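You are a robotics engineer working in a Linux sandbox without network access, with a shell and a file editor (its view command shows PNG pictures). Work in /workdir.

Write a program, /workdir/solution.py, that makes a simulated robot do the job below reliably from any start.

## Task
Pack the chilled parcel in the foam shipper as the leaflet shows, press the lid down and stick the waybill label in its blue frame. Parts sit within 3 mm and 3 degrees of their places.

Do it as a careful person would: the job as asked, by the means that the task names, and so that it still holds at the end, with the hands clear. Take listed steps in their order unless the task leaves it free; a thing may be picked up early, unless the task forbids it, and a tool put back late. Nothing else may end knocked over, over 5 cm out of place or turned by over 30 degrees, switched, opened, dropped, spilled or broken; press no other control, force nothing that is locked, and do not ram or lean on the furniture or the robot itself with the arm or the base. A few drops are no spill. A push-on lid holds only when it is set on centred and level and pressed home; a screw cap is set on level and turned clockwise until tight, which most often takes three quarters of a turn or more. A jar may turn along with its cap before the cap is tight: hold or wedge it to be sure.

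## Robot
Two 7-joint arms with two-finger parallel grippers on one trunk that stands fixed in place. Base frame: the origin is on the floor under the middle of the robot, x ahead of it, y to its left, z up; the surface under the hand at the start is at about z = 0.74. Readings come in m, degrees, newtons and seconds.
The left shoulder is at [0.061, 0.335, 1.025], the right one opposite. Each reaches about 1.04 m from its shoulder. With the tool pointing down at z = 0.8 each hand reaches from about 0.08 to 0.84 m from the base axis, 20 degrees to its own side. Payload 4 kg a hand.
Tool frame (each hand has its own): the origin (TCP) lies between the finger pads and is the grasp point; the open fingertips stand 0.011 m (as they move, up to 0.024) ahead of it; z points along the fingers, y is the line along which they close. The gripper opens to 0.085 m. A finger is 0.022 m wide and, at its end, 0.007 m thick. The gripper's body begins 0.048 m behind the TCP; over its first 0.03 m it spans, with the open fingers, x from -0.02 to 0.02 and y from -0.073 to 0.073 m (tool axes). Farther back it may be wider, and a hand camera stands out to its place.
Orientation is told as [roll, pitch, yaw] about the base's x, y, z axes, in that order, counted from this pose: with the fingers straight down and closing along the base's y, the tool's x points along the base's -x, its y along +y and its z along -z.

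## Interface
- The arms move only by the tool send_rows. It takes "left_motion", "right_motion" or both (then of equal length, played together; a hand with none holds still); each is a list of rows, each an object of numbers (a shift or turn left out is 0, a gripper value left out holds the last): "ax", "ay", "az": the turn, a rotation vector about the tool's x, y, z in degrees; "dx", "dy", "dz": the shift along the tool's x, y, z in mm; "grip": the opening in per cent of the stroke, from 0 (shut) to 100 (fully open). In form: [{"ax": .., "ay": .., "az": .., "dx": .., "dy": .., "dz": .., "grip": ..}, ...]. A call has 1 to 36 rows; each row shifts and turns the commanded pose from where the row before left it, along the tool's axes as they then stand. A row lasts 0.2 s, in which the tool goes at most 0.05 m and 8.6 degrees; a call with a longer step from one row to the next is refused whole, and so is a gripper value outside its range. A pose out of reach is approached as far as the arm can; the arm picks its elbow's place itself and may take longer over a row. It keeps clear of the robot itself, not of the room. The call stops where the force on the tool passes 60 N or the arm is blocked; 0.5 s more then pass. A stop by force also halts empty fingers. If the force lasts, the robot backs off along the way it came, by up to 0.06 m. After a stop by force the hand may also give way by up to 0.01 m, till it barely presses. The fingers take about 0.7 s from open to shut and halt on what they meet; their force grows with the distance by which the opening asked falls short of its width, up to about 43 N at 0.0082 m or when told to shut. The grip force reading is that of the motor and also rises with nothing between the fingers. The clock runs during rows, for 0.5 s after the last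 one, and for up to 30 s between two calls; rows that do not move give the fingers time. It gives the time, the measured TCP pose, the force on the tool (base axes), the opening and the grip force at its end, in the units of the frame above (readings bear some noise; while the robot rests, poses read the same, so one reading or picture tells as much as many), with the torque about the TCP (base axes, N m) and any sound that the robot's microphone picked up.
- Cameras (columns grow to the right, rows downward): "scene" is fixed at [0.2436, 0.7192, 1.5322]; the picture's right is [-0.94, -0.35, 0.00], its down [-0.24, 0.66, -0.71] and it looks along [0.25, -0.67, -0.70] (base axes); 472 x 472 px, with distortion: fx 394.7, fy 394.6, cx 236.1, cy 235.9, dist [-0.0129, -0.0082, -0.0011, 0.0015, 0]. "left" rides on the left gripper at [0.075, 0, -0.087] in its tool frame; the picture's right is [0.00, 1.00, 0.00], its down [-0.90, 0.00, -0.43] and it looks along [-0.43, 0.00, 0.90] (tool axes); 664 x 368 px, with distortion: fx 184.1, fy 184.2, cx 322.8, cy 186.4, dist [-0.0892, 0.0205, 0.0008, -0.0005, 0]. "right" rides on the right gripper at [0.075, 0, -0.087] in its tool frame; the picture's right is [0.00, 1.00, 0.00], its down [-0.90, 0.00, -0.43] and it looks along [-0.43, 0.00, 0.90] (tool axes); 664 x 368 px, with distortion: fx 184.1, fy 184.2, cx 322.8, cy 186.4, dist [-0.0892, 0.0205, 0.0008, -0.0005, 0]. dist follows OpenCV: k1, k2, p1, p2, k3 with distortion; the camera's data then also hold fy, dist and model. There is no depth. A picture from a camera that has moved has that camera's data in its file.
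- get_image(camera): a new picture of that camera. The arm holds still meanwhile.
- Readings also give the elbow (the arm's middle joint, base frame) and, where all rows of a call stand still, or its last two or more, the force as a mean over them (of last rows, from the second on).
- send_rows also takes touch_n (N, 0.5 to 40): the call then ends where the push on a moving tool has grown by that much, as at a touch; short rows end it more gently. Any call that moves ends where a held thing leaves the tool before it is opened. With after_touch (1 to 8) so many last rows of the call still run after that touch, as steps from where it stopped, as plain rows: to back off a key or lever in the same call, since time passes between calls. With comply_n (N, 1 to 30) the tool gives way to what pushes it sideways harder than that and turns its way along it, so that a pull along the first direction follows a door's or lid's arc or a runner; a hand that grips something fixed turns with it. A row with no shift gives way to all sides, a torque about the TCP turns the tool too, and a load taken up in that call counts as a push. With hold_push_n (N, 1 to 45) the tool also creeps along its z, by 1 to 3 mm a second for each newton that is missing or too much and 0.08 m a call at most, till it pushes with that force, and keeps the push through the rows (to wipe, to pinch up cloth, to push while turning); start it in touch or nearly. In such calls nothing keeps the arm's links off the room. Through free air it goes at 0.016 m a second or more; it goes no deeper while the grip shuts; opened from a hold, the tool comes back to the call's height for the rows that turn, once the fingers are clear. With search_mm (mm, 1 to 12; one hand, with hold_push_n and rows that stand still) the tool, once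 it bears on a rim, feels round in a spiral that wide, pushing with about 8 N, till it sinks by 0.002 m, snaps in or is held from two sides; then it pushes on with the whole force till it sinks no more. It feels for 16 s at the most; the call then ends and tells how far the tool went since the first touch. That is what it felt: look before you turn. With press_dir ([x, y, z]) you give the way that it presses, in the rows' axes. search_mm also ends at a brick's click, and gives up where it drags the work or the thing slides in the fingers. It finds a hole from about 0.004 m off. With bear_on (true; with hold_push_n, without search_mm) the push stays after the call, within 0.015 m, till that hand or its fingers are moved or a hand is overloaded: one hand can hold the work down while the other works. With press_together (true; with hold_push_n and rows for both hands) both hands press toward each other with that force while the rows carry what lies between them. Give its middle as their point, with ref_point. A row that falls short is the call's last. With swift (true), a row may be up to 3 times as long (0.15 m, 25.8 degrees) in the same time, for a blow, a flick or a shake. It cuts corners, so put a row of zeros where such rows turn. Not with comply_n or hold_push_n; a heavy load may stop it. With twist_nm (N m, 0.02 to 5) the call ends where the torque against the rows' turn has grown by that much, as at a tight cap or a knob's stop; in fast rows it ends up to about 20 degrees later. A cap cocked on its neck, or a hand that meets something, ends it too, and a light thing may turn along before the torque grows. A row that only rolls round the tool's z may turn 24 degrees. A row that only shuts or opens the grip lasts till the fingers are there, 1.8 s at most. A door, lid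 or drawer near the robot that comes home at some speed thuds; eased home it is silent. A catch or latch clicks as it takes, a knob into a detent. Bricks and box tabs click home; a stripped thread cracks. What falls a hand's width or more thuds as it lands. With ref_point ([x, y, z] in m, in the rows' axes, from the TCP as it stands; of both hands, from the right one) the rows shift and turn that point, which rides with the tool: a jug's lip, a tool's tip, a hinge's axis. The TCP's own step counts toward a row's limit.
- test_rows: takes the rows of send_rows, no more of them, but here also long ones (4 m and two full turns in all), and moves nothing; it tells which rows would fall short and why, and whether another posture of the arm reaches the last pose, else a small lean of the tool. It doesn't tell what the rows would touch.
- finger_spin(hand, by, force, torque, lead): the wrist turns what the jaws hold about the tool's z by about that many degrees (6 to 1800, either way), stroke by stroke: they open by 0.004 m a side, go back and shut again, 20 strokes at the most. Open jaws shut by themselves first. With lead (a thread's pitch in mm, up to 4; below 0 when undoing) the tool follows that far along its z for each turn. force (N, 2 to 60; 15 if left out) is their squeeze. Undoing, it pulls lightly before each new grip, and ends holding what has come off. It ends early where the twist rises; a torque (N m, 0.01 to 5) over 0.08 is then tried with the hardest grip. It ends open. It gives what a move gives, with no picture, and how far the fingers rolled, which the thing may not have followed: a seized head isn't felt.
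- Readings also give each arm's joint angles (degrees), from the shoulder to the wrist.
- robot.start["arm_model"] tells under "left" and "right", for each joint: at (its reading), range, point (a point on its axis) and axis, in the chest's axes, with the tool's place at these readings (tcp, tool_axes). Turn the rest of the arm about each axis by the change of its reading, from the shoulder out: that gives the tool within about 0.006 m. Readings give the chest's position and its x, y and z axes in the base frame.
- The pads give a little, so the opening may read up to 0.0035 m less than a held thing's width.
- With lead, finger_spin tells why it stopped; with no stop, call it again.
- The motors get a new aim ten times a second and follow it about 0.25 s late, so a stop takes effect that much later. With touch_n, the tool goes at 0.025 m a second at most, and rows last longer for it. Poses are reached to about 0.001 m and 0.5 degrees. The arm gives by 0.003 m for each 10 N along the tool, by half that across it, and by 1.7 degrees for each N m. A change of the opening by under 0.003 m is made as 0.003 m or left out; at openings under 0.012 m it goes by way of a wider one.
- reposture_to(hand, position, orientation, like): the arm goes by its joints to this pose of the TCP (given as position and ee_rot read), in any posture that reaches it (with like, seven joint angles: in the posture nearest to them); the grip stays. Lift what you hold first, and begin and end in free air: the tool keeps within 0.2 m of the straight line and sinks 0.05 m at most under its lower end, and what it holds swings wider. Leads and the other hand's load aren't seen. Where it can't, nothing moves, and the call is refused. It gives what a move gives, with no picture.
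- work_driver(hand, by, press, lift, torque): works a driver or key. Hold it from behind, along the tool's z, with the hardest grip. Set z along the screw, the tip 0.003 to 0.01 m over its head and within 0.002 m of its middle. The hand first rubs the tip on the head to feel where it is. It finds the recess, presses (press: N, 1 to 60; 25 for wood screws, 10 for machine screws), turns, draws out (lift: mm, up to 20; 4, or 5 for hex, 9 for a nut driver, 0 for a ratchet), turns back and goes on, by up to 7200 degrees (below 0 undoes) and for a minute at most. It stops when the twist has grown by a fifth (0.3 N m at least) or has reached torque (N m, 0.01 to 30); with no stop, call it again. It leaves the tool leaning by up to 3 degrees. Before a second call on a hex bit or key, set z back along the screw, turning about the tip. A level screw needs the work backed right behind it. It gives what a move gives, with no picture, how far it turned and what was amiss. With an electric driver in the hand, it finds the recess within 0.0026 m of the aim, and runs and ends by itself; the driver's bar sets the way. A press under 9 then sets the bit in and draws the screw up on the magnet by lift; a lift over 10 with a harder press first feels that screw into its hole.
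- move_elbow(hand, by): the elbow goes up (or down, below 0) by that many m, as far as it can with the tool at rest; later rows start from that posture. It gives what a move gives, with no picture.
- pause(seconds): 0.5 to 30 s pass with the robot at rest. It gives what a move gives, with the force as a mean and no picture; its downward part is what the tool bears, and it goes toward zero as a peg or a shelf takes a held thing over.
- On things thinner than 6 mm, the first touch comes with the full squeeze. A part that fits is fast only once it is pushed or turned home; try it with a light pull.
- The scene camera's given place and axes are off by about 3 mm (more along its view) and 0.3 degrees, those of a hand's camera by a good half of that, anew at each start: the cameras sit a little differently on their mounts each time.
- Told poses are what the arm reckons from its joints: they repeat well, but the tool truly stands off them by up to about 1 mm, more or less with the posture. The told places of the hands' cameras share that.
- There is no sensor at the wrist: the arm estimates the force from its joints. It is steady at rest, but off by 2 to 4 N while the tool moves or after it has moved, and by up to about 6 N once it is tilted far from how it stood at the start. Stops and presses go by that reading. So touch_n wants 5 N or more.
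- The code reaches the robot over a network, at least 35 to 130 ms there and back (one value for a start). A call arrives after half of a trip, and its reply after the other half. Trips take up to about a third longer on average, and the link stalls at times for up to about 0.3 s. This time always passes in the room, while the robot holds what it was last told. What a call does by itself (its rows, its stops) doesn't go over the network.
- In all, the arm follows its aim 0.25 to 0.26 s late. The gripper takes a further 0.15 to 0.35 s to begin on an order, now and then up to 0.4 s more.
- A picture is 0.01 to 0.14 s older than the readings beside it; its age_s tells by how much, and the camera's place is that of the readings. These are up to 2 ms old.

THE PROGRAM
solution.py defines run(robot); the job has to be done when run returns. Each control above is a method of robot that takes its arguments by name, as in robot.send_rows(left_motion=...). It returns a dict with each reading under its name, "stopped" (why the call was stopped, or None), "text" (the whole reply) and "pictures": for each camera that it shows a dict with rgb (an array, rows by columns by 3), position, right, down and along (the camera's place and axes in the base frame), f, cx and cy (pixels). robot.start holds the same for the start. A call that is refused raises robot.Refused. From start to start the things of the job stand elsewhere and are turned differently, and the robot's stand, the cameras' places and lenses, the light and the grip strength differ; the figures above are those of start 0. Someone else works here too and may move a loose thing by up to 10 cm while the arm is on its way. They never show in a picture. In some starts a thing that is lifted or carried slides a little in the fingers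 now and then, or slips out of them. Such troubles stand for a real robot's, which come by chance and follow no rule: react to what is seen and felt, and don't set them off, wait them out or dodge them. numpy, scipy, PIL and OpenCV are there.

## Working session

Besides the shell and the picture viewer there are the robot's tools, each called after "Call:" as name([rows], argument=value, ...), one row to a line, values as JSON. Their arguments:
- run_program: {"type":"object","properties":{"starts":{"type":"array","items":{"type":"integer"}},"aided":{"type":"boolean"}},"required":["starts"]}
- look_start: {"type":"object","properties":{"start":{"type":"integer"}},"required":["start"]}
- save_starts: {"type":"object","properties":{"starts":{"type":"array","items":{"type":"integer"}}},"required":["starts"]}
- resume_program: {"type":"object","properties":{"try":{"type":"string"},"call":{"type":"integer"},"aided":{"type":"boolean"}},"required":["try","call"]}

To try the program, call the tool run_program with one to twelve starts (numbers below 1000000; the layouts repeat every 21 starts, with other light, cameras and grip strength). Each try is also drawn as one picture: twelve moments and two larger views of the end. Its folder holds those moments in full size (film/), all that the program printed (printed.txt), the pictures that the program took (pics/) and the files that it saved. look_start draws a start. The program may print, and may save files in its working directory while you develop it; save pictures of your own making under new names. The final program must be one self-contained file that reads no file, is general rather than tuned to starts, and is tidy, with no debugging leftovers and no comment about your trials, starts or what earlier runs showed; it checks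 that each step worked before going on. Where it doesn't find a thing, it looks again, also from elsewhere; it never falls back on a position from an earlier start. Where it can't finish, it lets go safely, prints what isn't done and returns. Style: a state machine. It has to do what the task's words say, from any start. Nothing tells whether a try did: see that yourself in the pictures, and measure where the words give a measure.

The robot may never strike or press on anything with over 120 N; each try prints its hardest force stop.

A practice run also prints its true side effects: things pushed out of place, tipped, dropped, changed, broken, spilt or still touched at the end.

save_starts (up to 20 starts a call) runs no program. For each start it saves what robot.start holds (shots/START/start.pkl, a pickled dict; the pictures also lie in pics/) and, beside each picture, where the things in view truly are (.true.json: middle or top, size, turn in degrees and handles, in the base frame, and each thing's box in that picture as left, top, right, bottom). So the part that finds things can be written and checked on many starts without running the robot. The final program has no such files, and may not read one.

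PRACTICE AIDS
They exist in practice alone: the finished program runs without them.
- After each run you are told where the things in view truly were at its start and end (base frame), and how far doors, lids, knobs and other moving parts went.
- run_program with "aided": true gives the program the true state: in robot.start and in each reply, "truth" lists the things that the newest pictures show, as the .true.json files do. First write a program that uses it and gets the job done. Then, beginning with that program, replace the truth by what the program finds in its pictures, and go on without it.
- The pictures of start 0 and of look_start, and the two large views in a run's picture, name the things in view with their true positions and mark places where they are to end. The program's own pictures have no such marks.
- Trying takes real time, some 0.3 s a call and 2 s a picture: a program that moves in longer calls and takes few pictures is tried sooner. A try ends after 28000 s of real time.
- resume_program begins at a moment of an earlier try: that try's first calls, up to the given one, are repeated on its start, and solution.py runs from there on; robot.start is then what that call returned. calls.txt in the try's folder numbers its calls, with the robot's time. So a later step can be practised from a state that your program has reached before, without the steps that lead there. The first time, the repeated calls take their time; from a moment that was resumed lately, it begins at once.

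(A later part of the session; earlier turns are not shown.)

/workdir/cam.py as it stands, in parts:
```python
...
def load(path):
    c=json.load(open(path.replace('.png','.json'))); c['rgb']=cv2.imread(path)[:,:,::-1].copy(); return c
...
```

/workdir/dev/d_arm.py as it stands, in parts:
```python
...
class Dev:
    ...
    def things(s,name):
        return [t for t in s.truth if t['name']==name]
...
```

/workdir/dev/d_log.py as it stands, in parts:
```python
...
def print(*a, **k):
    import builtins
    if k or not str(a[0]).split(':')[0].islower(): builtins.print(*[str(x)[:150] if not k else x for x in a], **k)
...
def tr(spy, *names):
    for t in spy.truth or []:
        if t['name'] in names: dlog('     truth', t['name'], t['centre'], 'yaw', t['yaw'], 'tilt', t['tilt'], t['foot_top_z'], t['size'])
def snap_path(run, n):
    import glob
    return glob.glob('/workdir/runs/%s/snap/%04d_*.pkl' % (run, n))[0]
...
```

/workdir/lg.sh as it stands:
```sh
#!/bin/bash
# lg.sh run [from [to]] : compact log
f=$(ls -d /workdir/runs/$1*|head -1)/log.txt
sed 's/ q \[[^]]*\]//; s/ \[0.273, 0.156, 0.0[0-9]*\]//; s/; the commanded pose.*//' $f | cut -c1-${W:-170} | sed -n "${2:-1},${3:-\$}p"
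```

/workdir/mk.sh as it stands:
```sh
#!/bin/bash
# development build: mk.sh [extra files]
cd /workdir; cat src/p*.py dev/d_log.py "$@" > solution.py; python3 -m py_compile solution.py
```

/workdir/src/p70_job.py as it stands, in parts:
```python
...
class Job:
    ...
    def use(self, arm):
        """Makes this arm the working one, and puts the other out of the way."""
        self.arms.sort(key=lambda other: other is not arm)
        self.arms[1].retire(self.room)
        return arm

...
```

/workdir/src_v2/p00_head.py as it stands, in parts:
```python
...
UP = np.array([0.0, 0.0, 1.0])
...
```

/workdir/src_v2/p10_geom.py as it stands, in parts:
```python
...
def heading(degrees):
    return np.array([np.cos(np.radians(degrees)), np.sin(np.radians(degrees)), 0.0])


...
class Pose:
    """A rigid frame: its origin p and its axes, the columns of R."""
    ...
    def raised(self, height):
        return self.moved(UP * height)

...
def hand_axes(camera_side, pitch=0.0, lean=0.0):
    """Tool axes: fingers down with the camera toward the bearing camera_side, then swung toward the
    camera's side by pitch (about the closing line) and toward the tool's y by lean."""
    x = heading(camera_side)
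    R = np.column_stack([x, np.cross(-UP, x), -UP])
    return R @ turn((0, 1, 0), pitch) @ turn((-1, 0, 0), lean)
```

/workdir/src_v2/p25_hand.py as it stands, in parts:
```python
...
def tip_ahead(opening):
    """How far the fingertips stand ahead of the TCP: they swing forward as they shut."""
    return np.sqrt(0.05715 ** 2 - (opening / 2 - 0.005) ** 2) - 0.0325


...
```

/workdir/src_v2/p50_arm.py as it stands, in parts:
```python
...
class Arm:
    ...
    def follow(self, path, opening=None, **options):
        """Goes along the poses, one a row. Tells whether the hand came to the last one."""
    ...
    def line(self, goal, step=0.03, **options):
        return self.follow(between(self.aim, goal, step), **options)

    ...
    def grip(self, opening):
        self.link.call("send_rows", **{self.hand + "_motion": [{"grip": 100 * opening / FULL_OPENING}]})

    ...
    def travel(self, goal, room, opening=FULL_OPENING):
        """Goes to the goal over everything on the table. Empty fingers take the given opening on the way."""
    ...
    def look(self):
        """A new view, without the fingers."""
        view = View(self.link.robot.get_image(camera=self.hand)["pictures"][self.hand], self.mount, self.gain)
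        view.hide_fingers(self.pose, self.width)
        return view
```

Call:
resume_program(try="045_start53", call=316, aided=true)

```text
start 53: the program ran to its end; ended at 597 s after 71 calls; force stops 0; side effects: none; picture: runs/059_start53/film.png
truly, at the start (base frame, m): foam shipper middle [0.581, -0.056, 0.771], turned -87.0 degrees; long divider middle [0.763, -0.07, 0.767], turned -90.0 degrees; short divider middle [0.725, -0.07, 0.767], turned -90.0 degrees; short divider middle [0.687, -0.07, 0.767], turned -90.0 degrees; chilli sauce bottle middle [0.449, -0.336, 0.779], turned 9.0 degrees; honey bottle middle [0.386, -0.065, 0.779], turned 14.0 degrees; chilli sauce bottle middle [0.618, -0.266, 0.779], turned -134.0 degrees; chilli sauce bottle middle [0.558, -0.406, 0.779], turned 14.0 degrees; honey bottle middle [0.471, -0.467, 0.779], turned 118.0 degrees; chilli sauce bottle middle [0.371, -0.156, 0.779], turned 121.0 degrees; ice brick middle [0.428, 0.215, 0.774], turned 25.0 degrees; ice brick middle [0.703, 0.355, 0.774], turned 165.0 degrees; ice brick middle [0.454, 0.335, 0.774], turned 35.0 degrees; ice brick middle [0.589, 0.305, 0.774], turned -77.0 degrees; foam lid middle [0.636, 0.184, 0.777], turned -1.0 degrees; waybill label middle [0.768, -0.368, 0.815], turned -66.0 degrees
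truly, at the end (base frame, m): foam shipper middle [0.587, -0.053, 0.771], turned -87.0 degrees; foam lid middle [0.587, -0.052, 0.831], turned -87.0 degrees; waybill label middle [0.587, -0.053, 0.85], turned 3.0 degrees; post cap middle [0.355, 0.539, 0.747], turned -90.0 degrees; post cap middle [0.355, 0.595, 0.747], turned -90.0 degrees; print head middle [0.555, -0.6, 0.765], turned -90.0 degrees; platen roller middle [0.495, -0.62, 0.755], turned -90.0 degrees; post cap middle [0.355, 0.651, 0.747], turned -90.0 degrees; roll cover middle [0.66, -0.595, 0.785], turned -90.0 degrees
The parcel is packed, shut and labelled.
```

```bash
cd /workdir && W=230 ./lg.sh 059 | grep -v "fit\[" | head -120
```

```text
== post_watcher #316 t469.6 
  #318 t474.3 send_ l n17 [0.5763, 0.0878, 0.9089] F [0.0, 0.7, 3.5] w 0.0848 0.0 
  #319 pic left | label-lid [-338.9, -128.1, 141.0] yaw -68.0 tilt 44 z [0.931, 1.013] lid tilt 0 | lid true-believed [-0.2, 0.4, -0.0]
== lay_label #319 t474.3 
  #321 t478.1 send_ r n15 [0.5842, -0.0626, 0.9916] F [-1.1, -0.7, 0.5] w 0.0003 23.2 
  #322 t481.7 send_ r n15 [0.5855, -0.0985, 0.9303] F [0.1, -2.1, -0.1] w 0.0003 23.1 
  #323 pic left | label-lid [13.0, 0.3, 57.0] yaw 0.0 tilt 37 z [0.85, 0.927] lid tilt 0 | lid true-believed [-0.2, 0.4, -0.0]
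     match [0.4, 0.4, 0.2, 28.5] 0.98
== stick_label #323 t481.7 
  #324 t484.1 send_ r n7 [0.586, -0.1073, 0.9122] F [-0.4, 0.8, 0.3] w 0.0003 22.9 
  #325 pic left | label-lid [8.0, -0.4, 48.0] yaw 0.0 tilt 27 z [0.85, 0.909] lid tilt 0 | lid true-believed [-0.2, 0.4, -0.0]
     match [-0.3, 0.3, 0.1, 12.5] 0.96
  #326 t487.4 send_ r n11 [0.5864, -0.1125, 0.8875] F [-1.3, -0.8, 0.9] w 0.0003 23.3 
  #327 t488.5 send_ r n1 [0.5864, -0.1125, 0.8875] F [-1.7, -0.3, 1.1] w 0.0119 0.0 
  #328 t492.9 send_ r n19 [0.5876, -0.1375, 0.8878] F [-2.8, 1.7, -0.1] w 0.0116 0.0 
  #329 t494.5 send_ r n5 [0.5885, -0.1529, 0.9016] F [-1.6, -1.6, -1.1] w 0.0119 0.1 
  #330 t495.9 send_ r n4 [0.5884, -0.1524, 0.9621] F [-3.4, -2.5, -0.7] w 0.0119 0.2 
== choose #330 t495.9 
== press_label #330 t495.9 
  #332 t500.5 send_ l n17 [0.4199, 0.4495, 1.0201] F [-0.7, -0.4, 1.0] w 0.0848 0.1 
  #334 t502.8 send_ r n7 [0.5822, -0.0288, 0.9022] F [-1.1, -0.3, 0.2] w 0.0 24.9 
  #335 t504.6 send_ r n6 [0.5819, -0.0291, 0.8745] F [-0.9, -0.6, 2.9] w 0.0 24.8 
  #336 t507.1 send_ r n10 [0.5824, -0.0278, 0.8741] F [-1.5, -0.2, 12.0] w 0.0 20.8 
  #337 t508.5 send_ r n4 [0.5814, -0.0291, 0.9016] F [-0.8, 0.6, -1.6] w 0.0 24.4 
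  #338 t510.3 send_ r n6 [0.5485, -0.031, 0.8755] F [0.0, -0.7, -0.5] w 0.0 24.8 
  #339 t512.9 send_ r n10 [0.549, -0.03, 0.8681] F [-1.8, -1.7, 11.4] w 0.0 20.7 
  #340 t514.3 send_ r n4 [0.5493, -0.0311, 0.9013] F [-0.4, -0.2, -2.9] w 0.0 25.3 
  #341 t516.3 send_ r n7 [0.6152, -0.0277, 0.8759] F [0.8, 0.9, -0.6] w 0.0 24.7 
  #342 t518.8 send_ r n10 [0.6162, -0.0267, 0.8681] F [-0.6, -0.5, 11.6] w 0.0 21.0 
  #343 t520.2 send_ r n4 [0.615, -0.0273, 0.901] F [1.4, -0.7, -1.5] w 0.0 25.3 
  #344 t522.2 send_ r n7 [0.5804, -0.0037, 0.8759] F [-0.1, 0.3, -0.3] w 0.0 25.0 
  #345 t524.8 send_ r n10 [0.5817, -0.0028, 0.8675] F [-1.4, 0.8, 10.8] w 0.0 24.8 
  #346 t526.2 send_ r n4 [0.5807, -0.0035, 0.9021] F [-1.3, 0.6, -2.3] w 0.0 25.3 
  #347 t528.0 send_ r n6 [0.5466, -0.005, 0.8766] F [-0.9, 0.7, 1.4] w 0.0 25.1 
  #348 t530.5 send_ r n10 [0.5472, -0.0042, 0.8677] F [-0.7, 2.7, 9.9] w 0.0 21.2 
  #349 t531.9 send_ r n4 [0.5469, -0.0055, 0.9021] F [-1.8, 0.0, -2.2] w 0.0 24.6 
  #350 t533.9 send_ r n7 [0.6147, -0.0013, 0.8763] F [-0.7, -2.0, 1.0] w 0.0 25.0 
  #351 t536.5 send_ r n10 [0.6152, -0.0006, 0.8668] F [0.1, -0.8, 11.0] w 0.0 20.0 
  #352 t537.9 send_ r n4 [0.6144, -0.0015, 0.9013] F [1.4, 0.1, -3.0] w 0.0 24.3 
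  #353 t539.8 send_ r n7 [0.5834, -0.0555, 0.8764] F [-0.4, 1.7, 1.4] w 0.0 24.7 
  #354 t542.4 send_ r n10 [0.5839, -0.0551, 0.8738] F [-2.7, -0.9, 11.8] w 0.0 21.2 
  #355 t543.8 send_ r n4 [0.5836, -0.0552, 0.9005] F [-0.1, 0.0, -0.1] w 0.0 25.2 
  #356 t545.6 send_ r n6 [0.549, -0.0569, 0.8758] F [0.6, -0.5, -1.1] w 0.0 25.0 
  #357 t548.2 send_ r n10 [0.5503, -0.0565, 0.868] F [-1.0, 1.3, 11.6] w 0.0 20.3 
  #358 t549.6 send_ r n4 [0.55, -0.0566, 0.902] F [-1.0, 0.8, -3.2] w 0.0 24.4 
  #359 t551.5 send_ r n7 [0.6172, -0.0538, 0.8756] F [0.4, -0.5, -0.4] w 0.0 24.9 
  #360 t554.1 send_ r n10 [0.6177, -0.0535, 0.8697] F [-1.3, -0.4, 10.1] w 0.0 20.6 
  #361 t555.5 send_ r n4 [0.6168, -0.054, 0.901] F [-2.8, 0.9, -1.4] w 0.0 24.8 
  #362 t557.5 send_ r n7 [0.5844, -0.0809, 0.8752] F [-0.5, 0.5, 0.7] w 0.0 25.5 
  #363 t560.1 send_ r n10 [0.5851, -0.0804, 0.8741] F [-3.0, -0.4, 11.6] w 0.0 21.2 
  #364 t561.5 send_ r n4 [0.584, -0.0814, 0.8985] F [-1.5, 0.9, -2.2] w 0.0 25.1 
  #365 t563.1 send_ r n5 [0.5506, -0.0827, 0.8761] F [-1.2, -1.5, 0.1] w 0.0 25.2 
  #366 t565.6 send_ r n10 [0.5514, -0.0821, 0.8679] F [-1.0, -0.1, 11.5] w 0.0 20.7 
  #367 t567.0 send_ r n4 [0.5502, -0.0824, 0.9022] F [0.3, 0.9, -1.8] w 0.0 25.2 
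  #368 t569.0 send_ r n7 [0.619, -0.0796, 0.8754] F [0.4, -1.4, 1.5] w 0.0 24.7 
  #369 t571.6 send_ r n10 [0.6202, -0.079, 0.8675] F [-2.7, -0.3, 11.0] w 0.0 20.8 
  #370 t573.1 send_ r n4 [0.6185, -0.0791, 0.9] F [0.7, 0.1, -1.4] w 0.0 24.3 
  #371 t575.1 send_ r n7 [0.5862, -0.1076, 0.8758] F [-0.9, 1.1, 0.8] w 0.0 24.6 
  #372 t577.9 send_ r n10 [0.587, -0.1071, 0.867] F [-0.4, -1.4, 10.0] w 0.0 24.5 
  #373 t579.3 send_ r n4 [0.5864, -0.1078, 0.9032] F [-0.3, 0.0, -1.0] w 0.0 24.5 
  #374 t581.1 send_ r n6 [0.5519, -0.109, 0.8761] F [-1.5, 0.1, 0.6] w 0.0 25.2 
  #375 t583.7 send_ r n10 [0.5533, -0.1083, 0.8667] F [-0.2, -1.1, 10.4] w 0.0 21.1 
  #376 t585.0 send_ r n4 [0.5524, -0.1085, 0.9019] F [-0.8, 0.5, -2.1] w 0.0 24.6 
  #377 t587.0 send_ r n7 [0.6196, -0.1055, 0.8761] F [-0.2, -0.6, -1.2] w 0.0 25.2 
  #378 t589.6 send_ r n10 [0.6207, -0.1047, 0.8666] F [-2.0, -2.0, 10.4] w 0.0 20.7 
  #379 t591.0 send_ r n4 [0.6202, -0.105, 0.9014] F [-0.7, 1.0, -1.0] w 0.0 25.2 
== inspect_lid #379 t591.0 
  #381 t592.5 send_ r n4 [0.5528, -0.057, 0.9449] F [-0.7, 1.4, 0.1] w 0.0853 0.0 
  #382 pic right | label-lid [-1.0, 0.1, 19.0] yaw 0.0 tilt 0 z [0.85, 0.85] lid tilt 0 | lid true-believed [3.8, 3.4, -0.0]
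== choose #382 t592.5 
== inspect_label #382 t592.5 
  #384 t593.7 send_ r n2 [0.5566, -0.0545, 0.9444] F [-1.3, -1.5, -0.1] w 0.0853 0.0 
  #385 pic right | label-lid [-1.0, 0.1, 19.0] yaw 0.0 tilt 0 z [0.85, 0.85] lid tilt 0 | lid true-believed [-0.1, 0.5, -0.0]
     match [-0.5, 0.5, 0.2, 0.5] 0.96
== finish #385 t593.7 
  #387 t596.9 send_ r n11 [0.4198, -0.4502, 1.0218] F [-0.8, 2.0, -2.5] w 0.0853 0.1 
== end t596.9
```

```bash
cd /workdir && f=runs/045_start46/log.txt; grep -n "seek\|setback" $f | head -40; awk '/== approach #2[01]/,/== seek #2[3-9]/' $f | cut -c1-260 | head -70
```

```text
329:!! setback the left arm was stopped on its way
334:== seek #220 t308.8 
359:!! setback reposture_to was refused: it found no way there; nothing moved
367:!! setback reposture_to was refused: it found no way there; nothing moved
375:!! setback reposture_to was refused: it found no way there; nothing moved
383:!! setback reposture_to was refused: it found no way there; nothing moved
391:!! setback reposture_to was refused: it found no way there; nothing moved
399:!! setback reposture_to was refused: it found no way there; nothing moved
407:!! setback reposture_to was refused: it found no way there; nothing moved
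442:!! setback reposture_to was refused: it found no way there; nothing moved
450:!! setback reposture_to was refused: it found no way there; nothing moved
458:!! setback reposture_to was refused: it found no way there; nothing moved
466:!! setback reposture_to was refused: it found no way there; nothing moved
474:!! setback reposture_to was refused: it found no way there; nothing moved
482:!! setback reposture_to was refused: it found no way there; nothing moved
490:!! setback reposture_to was refused: it found no way there; nothing moved
526:!! setback the ice brick has slipped out
555:!! setback the ice brick isn't in its place
559:== seek #346 t445.9 
606:!! setback the ice brick isn't where it was
610:== seek #373 t484.8 
== approach #205 t292.0 ice brick left pitch 0 lean 0 depth 18 cost 11
  #207 t295.6 send_ r n14 [0.4222, -0.4496, 1.0233] F [0.8, 0.1, 0.0] w 0.0848 0.1 q [-38, 13, -24, 97, 6, 71, 12] 
  #208 t296.6 send_ r n2 [0.4205, -0.45, 1.0195] F [2.0, 0.3, 0.4] w 0.0848 0.0 q [-38, 13, -24, 98, 6, 70, 12] 
  #210 t299.0 send_ l n9 [0.4151, 0.1967, 0.8501] F [-1.0, -0.1, 1.2] w 0.0365 0.1 q [25, 26, 7, 115, -5, 39, -35] 
  #211 t300.0 send_ l n2 [0.4176, 0.199, 0.8509] F [-0.8, -0.5, 0.2] w 0.0365 0.0 q [25, 26, 7, 115, -5, 40, -35] 
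  #212 pic left | true-believed base [-0.3, -0.9, 0.0] yaw 0.3 tilt 0 | shipper [-0.8, 0.2] -0.4
== take #212 t300.0 
  #213 t301.1 send_ l n2 [0.4183, 0.1985, 0.838] F [-1.7, -0.5, 1.8] w 0.0365 0.2 q [25, 27, 7, 116, -5, 37, -35] 
  #214 t302.9 send_ l n6 [0.4183, 0.1987, 0.814] F [-1.6, 0.7, 0.8] w 0.0365 0.1 q [24, 30, 6, 117, -6, 33, -34] 
  #215 t304.1 send_ l n1 [0.4183, 0.1987, 0.8141] F [-1.5, 0.7, 1.0] w 0.0192 22.0 q [24, 30, 6, 117, -6, 33, -34] 
  #216 t305.4 send_ l n4 [0.4184, 0.1986, 0.8343] F [-0.6, -0.5, -1.4] w 0.0192 21.8 q [25, 28, 6, 116, -5, 37, -35] 
== carry #216 t305.4 
  #218 t306.9 send_ l n12 [0.4257, 0.1871, 0.9299] F [-1.2, 0.3, 0.1] w 0.0 17.8 q [27, 19, 7, 107, -3, 54, -38] stopped in row 5 (left hand): the held thing left the tool; the commanded pose is now the measured one
!! setback the left arm was stopped on its way
== recover #218 t306.9 
  #219 t307.9 send_ l n2 [0.4259, 0.187, 0.93] F [-1.0, 0.0, 0.0] w 0.0 17.8 q [27, 19, 7, 107, -3, 54, -37] 
  #220 t308.8 send_ r n2 [0.4203, -0.4499, 1.0196] F [1.5, 1.2, -0.4] w 0.0848 0.1 q [-38, 13, -24, 98, 6, 70, 12] 
== retry #220 t308.8 
== seek #220 t308.8 
  #222 t310.6 send_ l n5 [0.3157, 0.1383, 0.9998] F [-0.6, 0.4, 1.1] w 0.0853 0.2 q [54, 1, -2, 118, 24, 59, -92] 
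     truth ice brick [0.424, 0.267, 0.749] yaw 24.0 tilt 90 [0.74, 0.759] [0.019, 0.055, 0.068]
     truth ice brick [0.564, 0.443, 0.774] yaw -126.0 tilt 0 [0.74, 0.808] [0.019, 0.055, 0.068]
     truth ice brick [0.451, 0.461, 0.774] yaw 117.0 tilt 0 [0.74, 0.808] [0.019, 0.055, 0.068]
     truth ice brick [0.699, 0.431, 0.774] yaw 29.0 tilt 0 [0.74, 0.808] [0.019, 0.055, 0.068]
  #223 pic left | true-believed base [-1.7, 80.4, -25.0] yaw -85.6 tilt 90 | shipper [-0.8, 0.2] -0.4
  #225 t314.0 send_ l n13 [0.3777, 0.2965, 1.0003] F [-1.0, -1.4, -0.2] w 0.0853 0.1 q [98, -42, 70, 120, 31, 62, 27] 
     truth ice brick [0.424, 0.267, 0.749] yaw 24.0 tilt 90 [0.74, 0.759] [0.019, 0.055, 0.068]
     truth ice brick [0.564, 0.443, 0.774] yaw -126.0 tilt 0 [0.74, 0.808] [0.019, 0.055, 0.068]
     truth ice brick [0.451, 0.461, 0.774] yaw 117.0 tilt 0 [0.74, 0.808] [0.019, 0.055, 0.068]
     truth ice brick [0.699, 0.431, 0.774] yaw 29.0 tilt 0 [0.74, 0.808] [0.019, 0.055, 0.068]
  #226 pic left | true-believed base [-1.7, 80.4, -25.0] yaw -85.6 tilt 90 | shipper [-0.8, 0.2] -0.4
== choose #226 t314.0 
== approach #226 t314.0 ice brick left pitch 0 lean 0 depth 18 cost 9
  #228 t316.7 send_ l n9 [0.564, 0.4431, 0.8501] F [0.0, -0.1, 0.1] w 0.0356 0.0 q [133, -54, 119, 90, 50, 67, 12] 
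  #229 pic left | true-believed base [-0.4, -0.3, 0.0] yaw 0.7 tilt 0 | shipper [-0.8, 0.2] -0.4
== take #229 t316.7 
  #230 t317.9 send_ l n2 [0.5644, 0.4432, 0.8373] F [-1.4, -0.3, 1.2] w 0.0356 0.1 q [133, -55, 120, 90, 51, 66, 11] 
  #231 t319.6 send_ l n6 [0.564, 0.4434, 0.814] F [-2.4, 0.3, 0.4] w 0.0356 0.1 q [134, -57, 121, 92, 53, 63, 9] 
  #232 t321.0 send_ l n1 [0.5641, 0.4434, 0.8141] F [-2.1, 0.2, 0.7] w 0.0189 22.1 q [134, -57, 121, 92, 53, 63, 9] 
  #233 t322.4 send_ l n4 [0.5646, 0.4437, 0.8337] F [-1.1, -0.5, 0.1] w 0.0189 21.0 q [133, -55, 120, 91, 52, 66, 10] 
== carry #233 t322.4 
  #234 test left hand would fall short: row 13, 14, 15, 16 (row 13: joint 1 at its end (1 is at the shoulder); short by 0.014 m and 1.0 degrees; another posture of the arm reaches the last pose)
  #235 t324.2 send_ l n6 [0.5643, 0.4435, 0.9791] F [-0.4, -0.5, -0.3] w 0.0189 21.8 q [132, -46, 112, 78, 42, 83, 18] 
!! setback reposture_to was refused: it found no way there; nothing moved
== recover #235 t324.2 
  #236 t325.2 send_ l n2 [0.5641, 0.4436, 0.9787] F [-0.4, -0.5, -0.3] w 0.0189 21.5 q [132, -46, 112, 79, 42, 83, 18] 
  #237 t326.2 send_ r n2 [0.4203, -0.4499, 1.0197] F [0.9, -0.3, -0.8] w 0.0848 0.1 q [-38, 13, -24, 98, 6, 70, 12] 
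== retry #237 t326.2 
== carry #237 t326.2 
  #238 test left hand would fall short: row 9, 10, 11, 12 (row 9: joint 1 at its end (1 is at the shoulder); short by 0.017 m and 1.0 degrees; another posture of the arm reaches the last pose)
  #239 t327.4 send_ l n3 [0.5642, 0.4434, 1.0288] F [-0.6, 0.6, -0.5] w 0.0189 21.9 q [132, -43, 110, 72, 40, 90, 20] 
!! setback reposture_to was refused: it found no way there; nothing moved
== recover #239 t327.4 
  #240 t328.4 send_ l n2 [0.5642, 0.4434, 1.0287] F [-0.7, 0.5, -0.6] w 0.0189 21.4 q [132, -43, 110, 72, 40, 90, 20] 
  #241 t329.4 send_ r n2 [0.4203, -0.4499, 1.0196] F [1.0, -0.2, -0.9] w 0.0848 0.0 q [-38, 13, -24, 98, 6, 70, 12] 
== retry #241 t329.4 
== carry #241 t329.4 
  #242 test left hand would fall short: row 9, 10, 11, 12 (row 9: joint 1 at its end (1 is at the shoulder); short by 0.02 m and 1.0 degrees; another posture of the arm reaches the last pose)
  #243 t330.6 send_ l n3 [0.5641, 0.4435, 1.0794] F [-0.7, 0.9, -0.7] w 0.0189 21.9 q [134, -41, 110, 64, 39, 97, 23] 
!! setback reposture_to was refused: it found no way there; nothing moved
== recover #243 t330.6 
  #244 t331.6 send_ l n2 [0.564, 0.4436, 1.079] F [-0.6, 0.8, -0.7] w 0.0189 21.3 q [134, -41, 110, 64, 39, 97, 23] 
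  #245 t332.6 send_ r n2 [0.4203, -0.4499, 1.0197] F [1.0, -0.2, -0.9] w 0.0848 0.1 q [-38, 13, -24, 98, 6, 70, 12] 
== retry #245 t332.6 
== carry #245 t332.6 
  #246 test left hand would fall short: row 9, 10, 11, 12 (row 9: joint 1 at its end (1 is at the shoulder); short by 0.024 m and 1.0 degrees; another posture of the arm reaches the last pose)
  #247 t333.8 send_ l n3 [0.5643, 0.4429, 1.1289] F [0.3, -0.6, -0.3] w 0.0189 21.7 q [138, -40, 110, 54, 39, 106, 26] 
!! setback reposture_to was refused: it found no way there; nothing moved
== recover #247 t333.8 
  #248 t334.8 send_ l n2 [0.5643, 0.443, 1.1289] F [0.3, -0.6, -0.3] w 0.0189 22.4 q [138, -40, 110, 54, 39, 106, 26] 
```

```bash
cd /workdir && python3 - <<'E'
import pickle
s=pickle.load(open('shots/0/start.pkl','rb'))
print(s['arm_model']['left']['range'])
E
cat dev/ev2.py; ls runs | tail -70 | tr '\n' ' '
```

```text
[[-175.0, 175.0], [-126.0, 126.0], [-175.0, 175.0], [2.0, 145.0], [-175.0, 175.0], [-117.0, 117.0], [-175.0, 175.0]]
from off import *
import re
NM={'long divider':LONG_DIVIDER,'short divider':SHORT_DIVIDER,'chilli sauce bottle':CHILLI,'honey bottle':HONEY,'ice brick':BRICK}
for d in sum([sorted(glob.glob('/workdir/runs/%s*'%r),key=lambda d:int(d.split('start')[1])) for r in sys.argv[1:]],[]):
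    if not os.path.exists(d+'/pics.pkl'): print(d,'no pics'); continue
    P=load_pics(d); log=open(d+'/log.txt').read(); dev={}; lab=lid=None
    for n,l in P.items():
        T=l[4] or []; N={t['name']:t for t in T}; sh=N.get('foam shipper')
        if l[0]=='pulltest': break
        if 'waybill label' in N and 'foam lid' in N:
            a,b=N['waybill label'],N['foam lid']; lab=(np.round(tpose(b).local(a['centre'])[:2]*1000,1).tolist(),wrap(a['yaw']+90-b['yaw'],180))
        if not sh: continue
        if 'foam lid' in N: lid=(np.round((tpose(sh).local(N['foam lid']['centre'])-[0,0,0.091])*1000,1).tolist(),N['foam lid']['tilt'])
        if 'S' not in dev: dev['S']=sh['yaw']
        F=tpose(sh)
        if abs(wrap(F.yaw-dev['S']))>90: F=F@Pose.flat(0,0,0,180)
        for t in T:
            k=NM.get(t['name'])
            if not k: continue
            q=F.local(t['centre'])
            for i,p in enumerate(PACKING):
                e=q-p.pose.at([0,0,k.height/2])
                if p.kind is k and np.hypot(*e[:2])<0.02 and abs(e[2])<0.02:
                    dev[i]=(np.linalg.norm(e)*1000,np.round(e*1000,1).tolist(),abs(wrap(tpose(t).yaw-F.yaw-p.pose.yaw,180)) if k.period else 0,t['tilt'],t['name'])
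    dev.pop('S',None); w=max(dev.values(),default=None)
    pull=re.findall(r'truth foam shipper .*? tilt (\S+) (\[.*?\])',log.split('== pulltest')[1]) if '== pulltest' in log else None
    print(os.path.basename(d),'t',re.findall(r'== end t(\S+)',log),'parts',len(dev),'worst %.1f %s %s'%(w[0],w[1],w[4][:5]) if w else '','ang',max((max(v[2],v[3]) for v in dev.values()),default=0),'lid',lid,'label',lab,'pull',pull and pull[-1],'repos',log.count(' repos '))
    for m in re.findall(r'!! setback (.*)',log): print('      !',m[:100])
    if 'Traceback' in log: print(log[log.index('Traceback'):][-400:])
024_start3 025_start21 025_start22 025_start27 025_start29 025_start30 025_start31 025_start32 025_start33 025_start35 025_start37 025_start39 025_start40 026_start3 027_start27 028_start3 029_start3 030_start27 031_start3 032_start27 033_start27 034_start27 035_start27 036_start27 037_start27 038_start27 039_start27 040_start27 041_start21 041_start22 041_start24 041_start29 041_start30 041_start31 041_start32 041_start33 041_start35 041_start37 041_start39 041_start40 042_start33 043_start22 043_start33 044_start33 045_start42 045_start43 045_start44 045_start45 045_start46 045_start47 045_start48 045_start49 045_start50 045_start51 045_start52 045_start53 046_start53 047_start53 048_start53 049_start43 050_start51 051_start43 052_start43 053_start43 054_start53 055_start51 056_start53 057_start51 058_start43 059_start53 
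```

```bash
cd /workdir && for f in runs/0*/log.txt; do if grep -q "left the tool" $f; then echo "--- $f"; grep -B8 "left the tool" $f | grep "== approach\|== take\|== carry\|== insert\|left the tool\|send_ . n4" | sed 's/ q \[[^]]*\]//; s/; the commanded pose.*//' | cut -c1-170; fi; done
```

```text
--- runs/009_start5/log.txt
  #192 t386.6 send_ l n4 [0.5661, 0.3605, 0.8358] F [0.7, 0.1, -1.4] w 0.019 25.9 
== carry #192 t386.6 
  #193 t388.3 send_ l n16 [0.565, 0.2672, 0.9244] F [1.9, -0.5, 0.1] w 0.0 20.0 heard: thud stopped in row 6 (left hand): the held thing left the tool
--- runs/011_start3/log.txt
  #266 t462.8 send_ l n4 [0.4831, 0.272, 0.8229] F [0.8, 0.6, 0.5] w 0.0194 1.9 
  #270 t468.3 send_ l n4 [0.4833, 0.2719, 0.8282] F [0.5, -0.5, 0.1] w 0.0213 8.3 stopped in row 1 (left hand): the held thing left the tool
  #273 t471.2 send_ l n4 [0.4853, 0.272, 0.8141] F [2.3, -1.2, 11.7] w 0.0209 9.1 
  #277 t478.5 send_ l n4 [0.4827, 0.2716, 0.8281] F [0.5, 0.6, -1.4] w 0.0274 0.0 stopped in row 4 (left hand): the held thing left the tool
  #296 t503.6 send_ l n4 [0.4816, 0.2724, 0.8336] F [0.7, 1.5, -1.6] w 0.0688 1.3 
  #297 t504.9 send_ l n4 [0.4816, 0.2724, 0.8334] F [0.8, 1.5, -1.7] w 0.0688 1.1 
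  #299 t506.4 send_ l n4 [0.4816, 0.2723, 0.8136] F [1.5, 1.6, 2.3] w 0.0688 0.7 
  #301 t509.7 send_ l n1 [0.4815, 0.2727, 0.8127] F [1.1, 1.2, 0.3] w 0.0768 0.0 stopped in row 1 (left hand): the held thing left the tool
  #304 t514.1 send_ l n4 [0.4818, 0.2727, 0.8325] F [1.0, -0.1, -1.3] w 0.0676 1.2 
  #306 t515.5 send_ l n4 [0.4815, 0.2726, 0.8134] F [-0.2, -0.3, 2.5] w 0.068 2.2 
  #309 t520.1 send_ l n5 [0.4815, 0.2726, 0.813] F [1.3, -0.3, 1.2] w 0.0669 0.9 stopped in row 5 (left hand): the held thing left the tool
--- runs/012_start3/log.txt
  #329 t535.2 send_ l n4 [0.4624, 0.2712, 0.861] F [-0.7, -0.1, -2.2] w 0.0209 1.3 
  #331 t537.3 send_ l n7 [0.4631, 0.2713, 0.8215] F [0.7, 0.5, 3.0] w 0.0209 1.5 stopped in row 7 (left hand): the held thing left the tool
--- runs/013_start3/log.txt
== approach #257 t451.7 lid left pitch 0 lean 0 depth 16 cost 0
  #263 t459.5 send_ l n8 [0.4855, 0.2714, 0.827] F [0.4, 1.5, -2.5] w 0.0217 4.2 stopped in row 1 (left hand): the held thing left the tool
--- runs/025_start22/log.txt
== take #76 t108.8 
  #80 t115.3 send_ l n4 [0.7256, 0.0618, 0.804] F [1.2, 1.2, -0.7] w 0.0028 28.0 
== carry #80 t115.3 
  #82 t116.8 send_ l n10 [0.7148, 0.0593, 0.894] F [-0.3, 0.5, -1.8] w 0.0 24.5 stopped in row 4 (left hand): the held thing left the tool
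== take #136 t186.4 
  #142 t194.3 send_ r n4 [0.6579, -0.1175, 0.8428] F [-0.9, -3.2, 0.3] w 0.0 19.7 stopped in row 4 (right hand): the held thing left the tool
--- runs/032_start27/log.txt
== take_stock #624 t796.1 
  #631 t809.8 send_ r n13 [0.7069, -0.3715, 0.8444] F [-0.3, 0.0, 6.7] w 0.0 31.7 stopped in row 6 (right hand): the held thing left the tool
--- runs/041_start22/log.txt
== take #97 t140.7 
  #102 t147.8 send_ r n4 [0.6585, -0.117, 0.8426] F [0.3, -2.0, 0.1] w 0.0357 32.6 
== carry #102 t147.8 
  #104 t149.5 send_ r n12 [0.6338, -0.1095, 0.9384] F [0.2, -2.7, 1.6] w 0.0208 2.2 heard: thud stopped in row 5 (right hand): the held thing left the tool
--- runs/043_start22/log.txt
== take #98 t142.4 
  #102 t148.5 send_ r n4 [0.6577, -0.1174, 0.8442] F [0.3, -3.0, -1.4] w 0.0357 32.7 
== carry #102 t148.5 
  #104 t151.4 send_ r n12 [0.4402, -0.0497, 0.9399] F [0.0, -1.5, 1.0] w 0.0245 0.8 stopped in row 12 (right hand): the held thing left the tool
--- runs/045_start42/log.txt
== carry #65 t93.0 
  #67 t95.1 send_ l n22 [0.5933, 0.2467, 0.9562] F [1.1, 1.1, -0.1] w 0.0852 0.1 stopped in row 7 (right hand): the held thing left the tool
--- runs/045_start44/log.txt
== take #181 t270.8 
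  #185 t277.2 send_ r n4 [0.5973, -0.2999, 0.842] F [0.7, 0.5, -1.3] w 0.0355 43.2 
== carry #185 t277.2 
  #187 t279.0 send_ r n14 [0.5926, -0.2763, 0.9376] F [1.0, -0.5, 1.0] w 0.0 32.3 stopped in row 5 (right hand): the held thing left the tool
== take #214 t315.9 
  #219 t322.9 send_ r n4 [0.3731, 0.1677, 0.8337] F [0.0, -0.5, -2.2] w 0.0192 41.9 
== carry #219 t322.9 
  #221 t324.8 send_ r n13 [0.409, 0.1283, 0.9286] F [0.7, 1.0, 0.6] w 0.0 34.9 stopped in row 6 (right hand): the held thing left the tool
--- runs/045_start46/log.txt
== take #212 t300.0 
  #216 t305.4 send_ l n4 [0.4184, 0.1986, 0.8343] F [-0.6, -0.5, -1.4] w 0.0192 21.8 
== carry #216 t305.4 
  #218 t306.9 send_ l n12 [0.4257, 0.1871, 0.9299] F [-1.2, 0.3, 0.1] w 0.0 17.8 stopped in row 5 (left hand): the held thing left the tool
== take #318 t410.2 
  #322 t415.6 send_ l n4 [0.5657, 0.446, 0.8343] F [-1.1, -0.1, -0.6] w 0.0192 21.4 
== carry #322 t415.6 
  #324 t417.3 send_ l n6 [0.5657, 0.4457, 0.9794] F [-0.4, 0.2, -0.6] w 0.0 16.0 heard: thud stopped in row 6 (left hand): the held thing left the tool
--- runs/045_start52/log.txt
== take #45 t61.1 
  #49 t67.4 send_ r n4 [0.7582, -0.0713, 0.8041] F [-0.9, -1.4, 0.4] w 0.0027 21.4 
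== carry #49 t67.4 
  #51 t69.0 send_ r n16 [0.7518, -0.0723, 0.894] F [-0.1, -1.5, 0.0] w 0.0 20.8 stopped in row 5 (right hand): the held thing left the tool
```

```bash
cd /workdir/dev && cat show.py crop.py; awk '/== seek #69/,/== choose/' ../runs/045_start42/log.txt | cut -c1-200; awk '/== seek #53/,/== choose/' ../runs/045_start52/log.txt | cut -c1-200; python3 show.py a 2 1.3 045_start42:72,75 045_start52:56,59
```

```text
# show.py out cols scale run:n,n,n [run:n ...]  (overlay of true poses if OV=1)
from off import *
ims=[]; sc=float(sys.argv[3])
for a in sys.argv[4:]:
    run,ns=a.split(':'); P=load_pics(run)
    for n in map(int,ns.split(',')):
        v,l,S=runview(run,n,P)
        if not os.environ.get('MASK'): v.clear[:]=1
        im=overlay(v,[],1); im=cv2.resize(im,None,fx=sc,fy=sc,interpolation=cv2.INTER_CUBIC)
        cv2.putText(im,'%s #%d %s %s'%(run,n,l[0],l[1]),(3,12),0,0.45,(0,255,255)); ims.append(im)
c=int(sys.argv[2]); H=max(i.shape[0] for i in ims);W=max(i.shape[1] for i in ims)
ims=[cv2.copyMakeBorder(i,0,H-i.shape[0],0,W-i.shape[1],0) for i in ims]
while len(ims)%c: ims.append(np.zeros_like(ims[0]))
cv2.imwrite('/workdir/v/'+sys.argv[1]+'.png',np.vstack([np.hstack(ims[i:i+c]) for i in range(0,len(ims),c)]))
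# crop.py out cols scale w h run:n,n : crops round the label/lid centre
from off import *
ims=[]; sc=float(sys.argv[3]); W,H=int(sys.argv[4]),int(sys.argv[5]); name=os.environ.get('T','waybill label')
for a in sys.argv[6:]:
    run,ns=a.split(':'); P=load_pics(run)
    for n in map(int,ns.split(',')):
        l=P[n]; v=mkview(l); ts=[t for t in l[4] if t['name']==name]; t=max(ts,key=lambda t:t['tilt']); u=v.project(np.array(t['centre']))
        im=cv2.getRectSubPix(np.clip(v.rgb,0,255).astype(np.uint8)[...,::-1].copy(),(W,H),tuple(map(float,u))); im=cv2.resize(im,None,fx=sc,fy=sc,interpolation=cv2.INTER_CUBIC)
        cv2.putText(im,'%s #%d'%(run,n),(3,12),0,0.45,(0,255,255)); ims.append(im); print(run,n,{k:v for k,v in t.items() if k not in('name','box')})
c=int(sys.argv[2])
while len(ims)%c: ims.append(np.zeros_like(ims[0]))
cv2.imwrite('/workdir/v/'+sys.argv[1]+'.png',np.vstack([np.hstack(ims[i:i+c]) for i in range(0,len(ims),c)]))
== seek #69 t97.0 
  #71 t100.8 send_ l n16 [0.4198, 0.4496, 1.0197] F [1.5, -0.8, 1.0] w 0.0852 0.0 q [-1, 11, 21, 99, -4, 70, 24] 
  #73 t102.2 send_ r n4 [0.5058, 0.0299, 1.0] F [1.2, -0.4, 0.3] w 0.0852 0.0 q [59, 32, 18, 77, 9, 63, -62] 
     truth long divider [0.628, 0.025, 0.804] yaw 162.0 tilt 90 [0.803, 0.806] [0.179, 0.003, 0.044]
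  #74 pic right | true-believed base [6.9, 25.1, 37.0] yaw -2.8 tilt 90 | shipper [0.4, 0.7] 0.8
  #76 t105.5 send_ r n13 [0.5922, -0.1166, 0.9997] F [0.9, 1.7, 0.8] w 0.0852 0.0 q [-4, 34, -28, 76, -2, 62, 58] 
     truth long divider [0.628, 0.025, 0.804] yaw 162.0 tilt 90 [0.803, 0.806] [0.179, 0.003, 0.044]
  #77 pic right | true-believed base [6.9, 25.1, 37.0] yaw -2.8 tilt 90 | shipper [0.4, 0.7] 0.8
     fit[locate] share 0.25 n188 shift [9.1, 2.2, 0.0] turn 3.2
== choose #77 t105.5 
== seek #53 t71.0 
  #55 t73.5 send_ r n5 [0.7129, -0.1784, 1.0003] F [0.5, -2.0, 0.8] w 0.0853 0.0 q [-12, 54, -54, 49, 28, 76, 42] 
     truth long divider [0.745, -0.069, 0.762] yaw -90.0 tilt 73 [0.754, 0.77] [0.179, 0.003, 0.044]
  #56 pic right | true-believed base [-17.2, 0.7, -5.0] yaw -0.1 tilt 73 | shipper [1.8, -0.7] -0.3
  #58 t77.7 send_ r n13 [0.654, -0.0198, 0.9997] F [-1.7, -0.3, -0.4] w 0.0853 0.2 q [28, 46, -19, 50, 33, 78, -70] 
     truth long divider [0.745, -0.069, 0.762] yaw -90.0 tilt 73 [0.754, 0.77] [0.179, 0.003, 0.044]
  #59 pic right | true-believed base [-17.2, 0.7, -5.0] yaw -0.1 tilt 73 | shipper [1.8, -0.7] -0.3
     fit[locate] share 0.26 n188 shift [-1.6, 0.0, 0.0] turn 1.2
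== choose #59 t77.7 Traceback (most recent call last):
  File "/workdir/dev/show.py", line 7, in <module>
    v,l,S=runview(run,n,P)
          ~~~~~~~^^^^^^^^^
  File "/workdir/dev/off.py", line 53, in runview
    P=P or load_pics(run); l=P[n]; S=load_snap(run,n)
                             ~^^^
KeyError: 72
```

View /workdir/v/a.png

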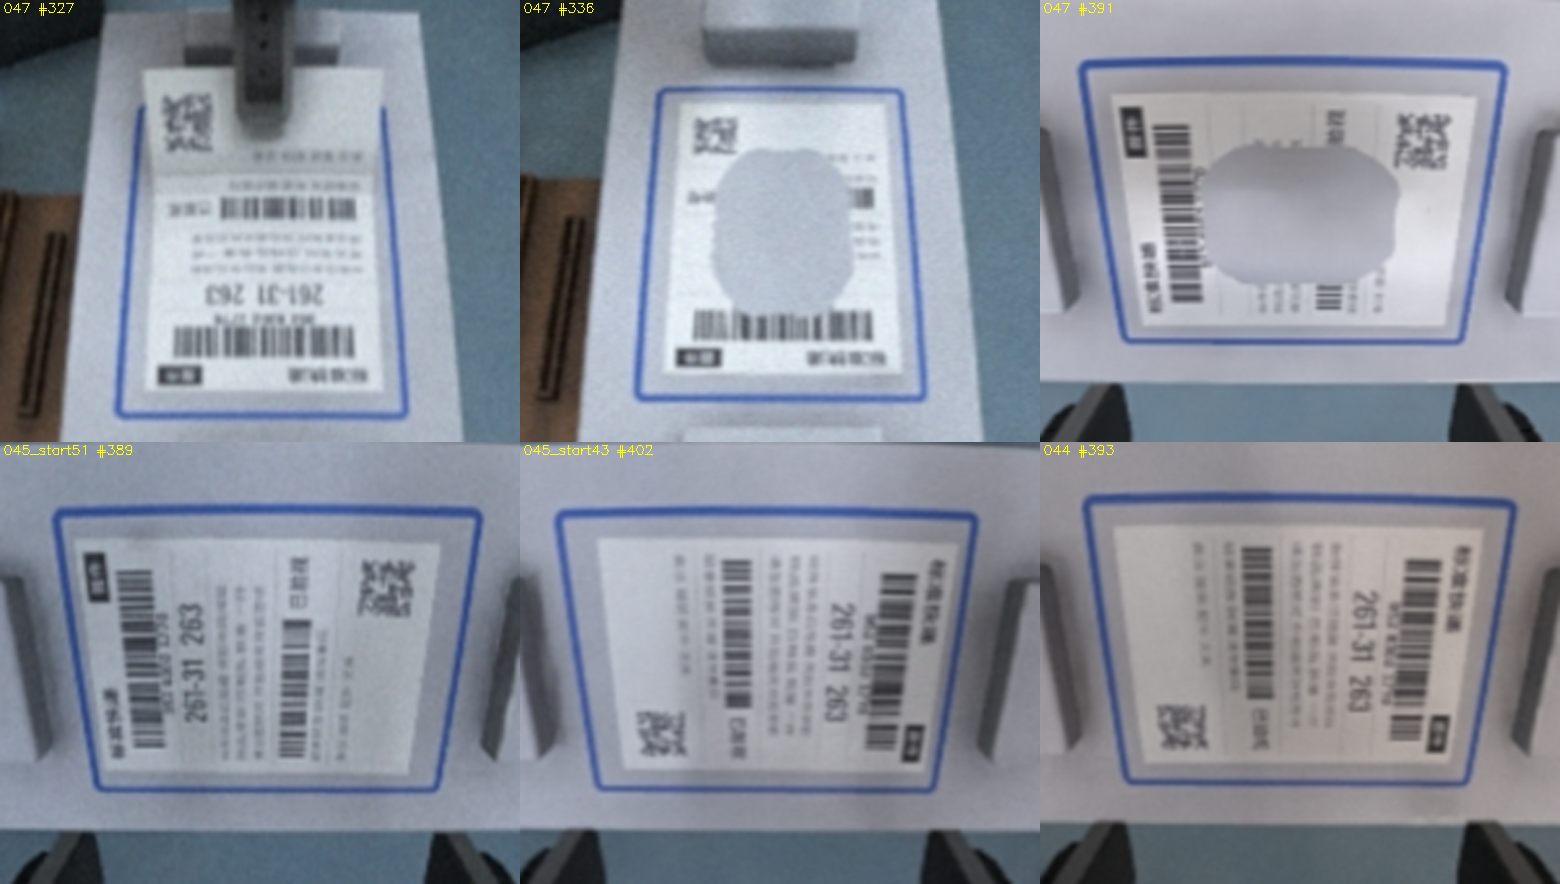

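```bash
cd /workdir/dev && python3 show.py a 2 1.3 045_start42:74,77 045_start52:56,59 045_start46:223,226
```

```text
(no output)
```

View /workdir/v/a.png

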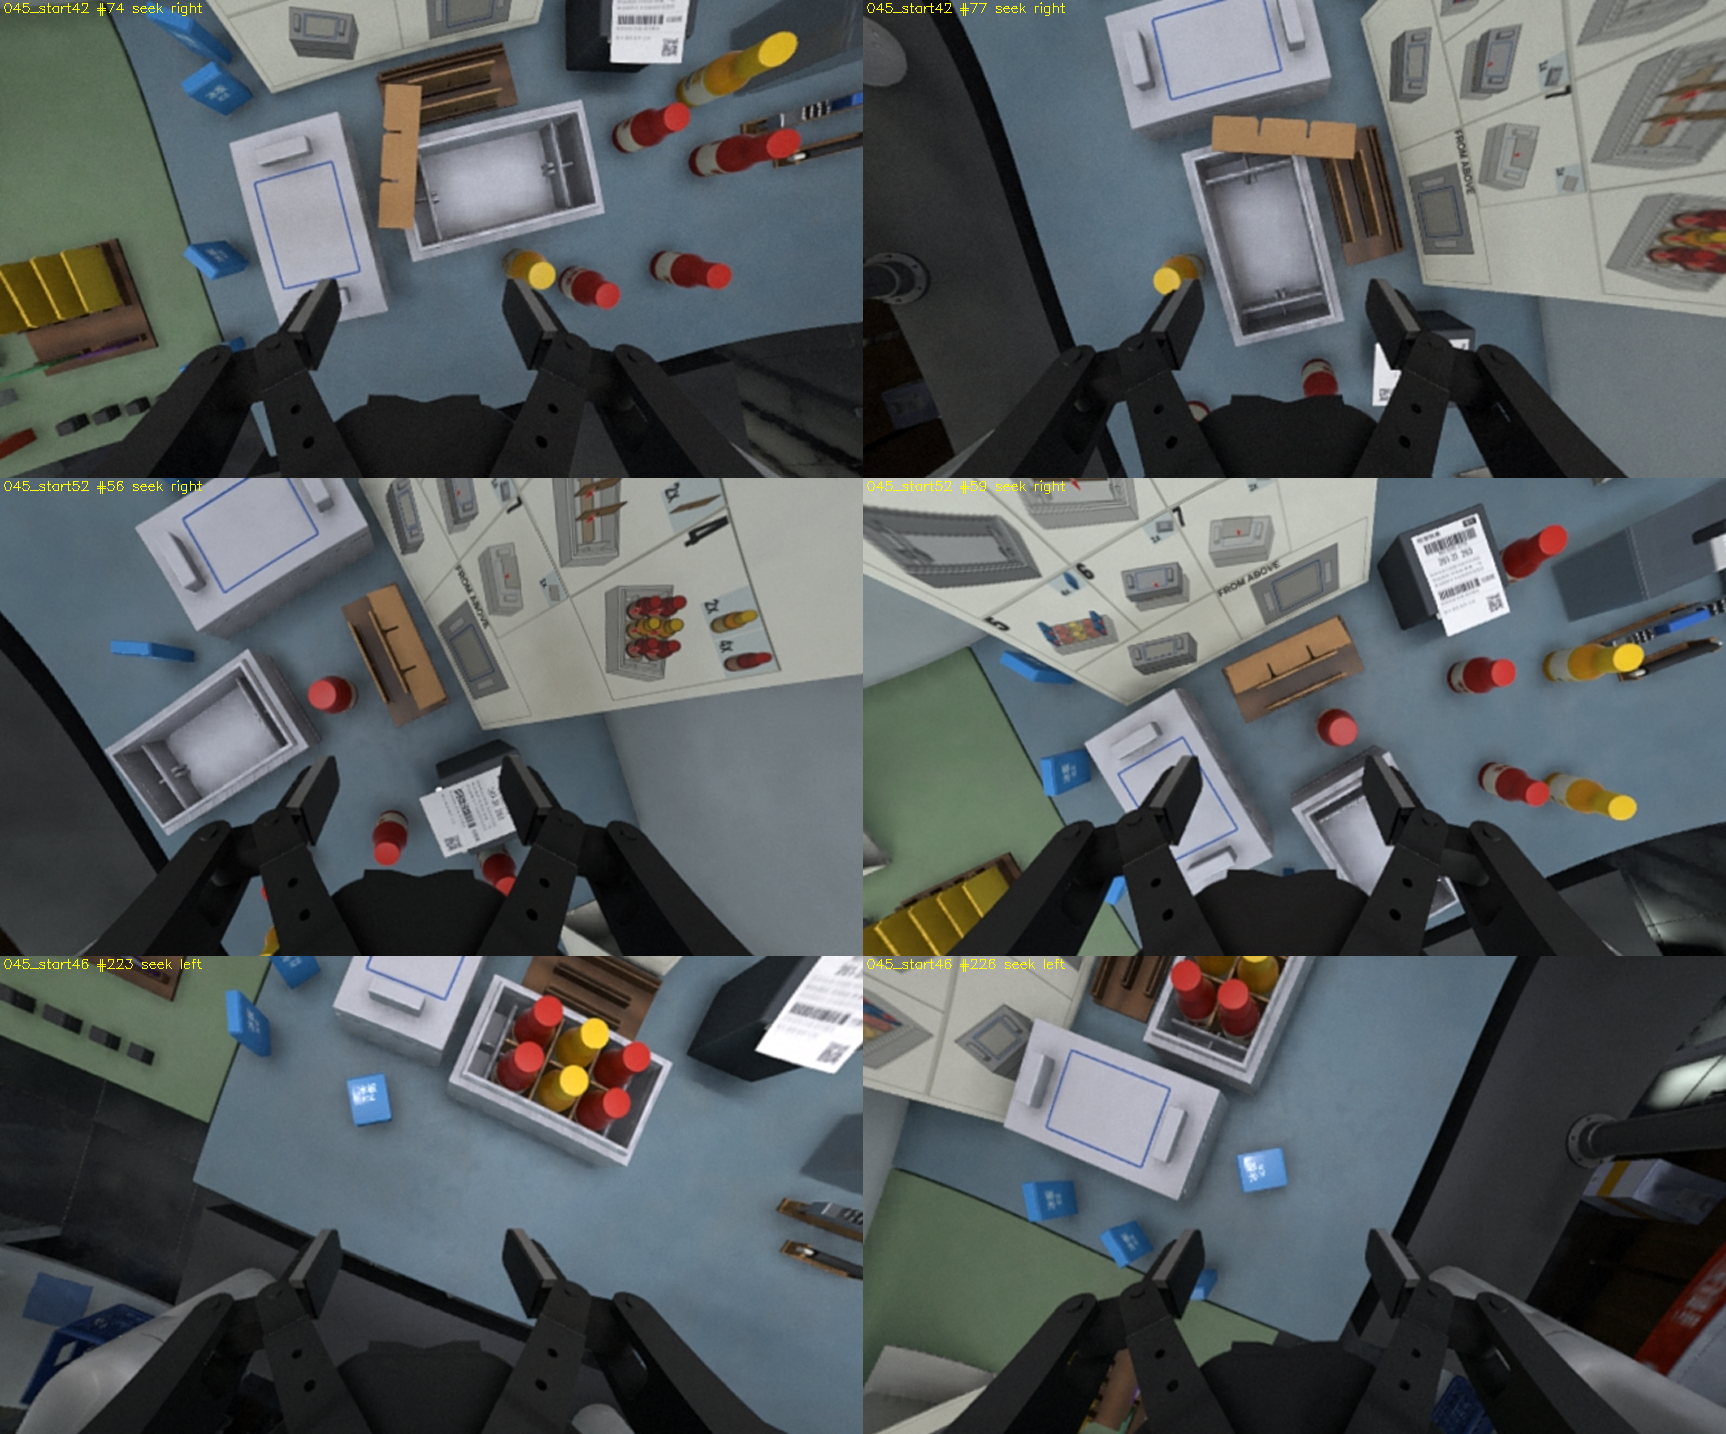

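```bash
cd /workdir && cat > dev/x26.py <<'E'
RESUME = (snap_path('045_start42', 69), 'seek')
def HOOK(job, spy):
    room = job.room
    arm = [a for a in job.arms if a.hand == 'right'][0]
    job.use(arm); arm.load = None
    room.things.remove(job.plan.thing); job.plan = None
    c = np.array([0.628, 0.025, 0.8045]); d = heading(-18)
    axes = hand_axes(-18)
    pick = Pose(c + 0.04 * d + UP * (tip_ahead(0.044) - 0.006), axes)
    arm.travel(pick.raised(0.04), room, 0.065)
    arm.look(); tr(spy, 'long divider')
    arm.line(pick, 0.005, touch_n=10)
    arm.grip(0)
    arm.look(); tr(spy, 'long divider')
    arm.line(arm.aim.raised(0.08), 0.01)
    arm.look(); tr(spy, 'long divider')
    arm.follow([arm.aim] * 10)
    arm.look(); tr(spy, 'long divider')
    arm.line(pick, 0.005, touch_n=10)
    arm.grip(0.07)
    arm.line(arm.aim.raised(0.08), 0.01)
    arm.look(); tr(spy, 'long divider')
E
./mk.sh dev/x26.py
```

```text
(no output)
```

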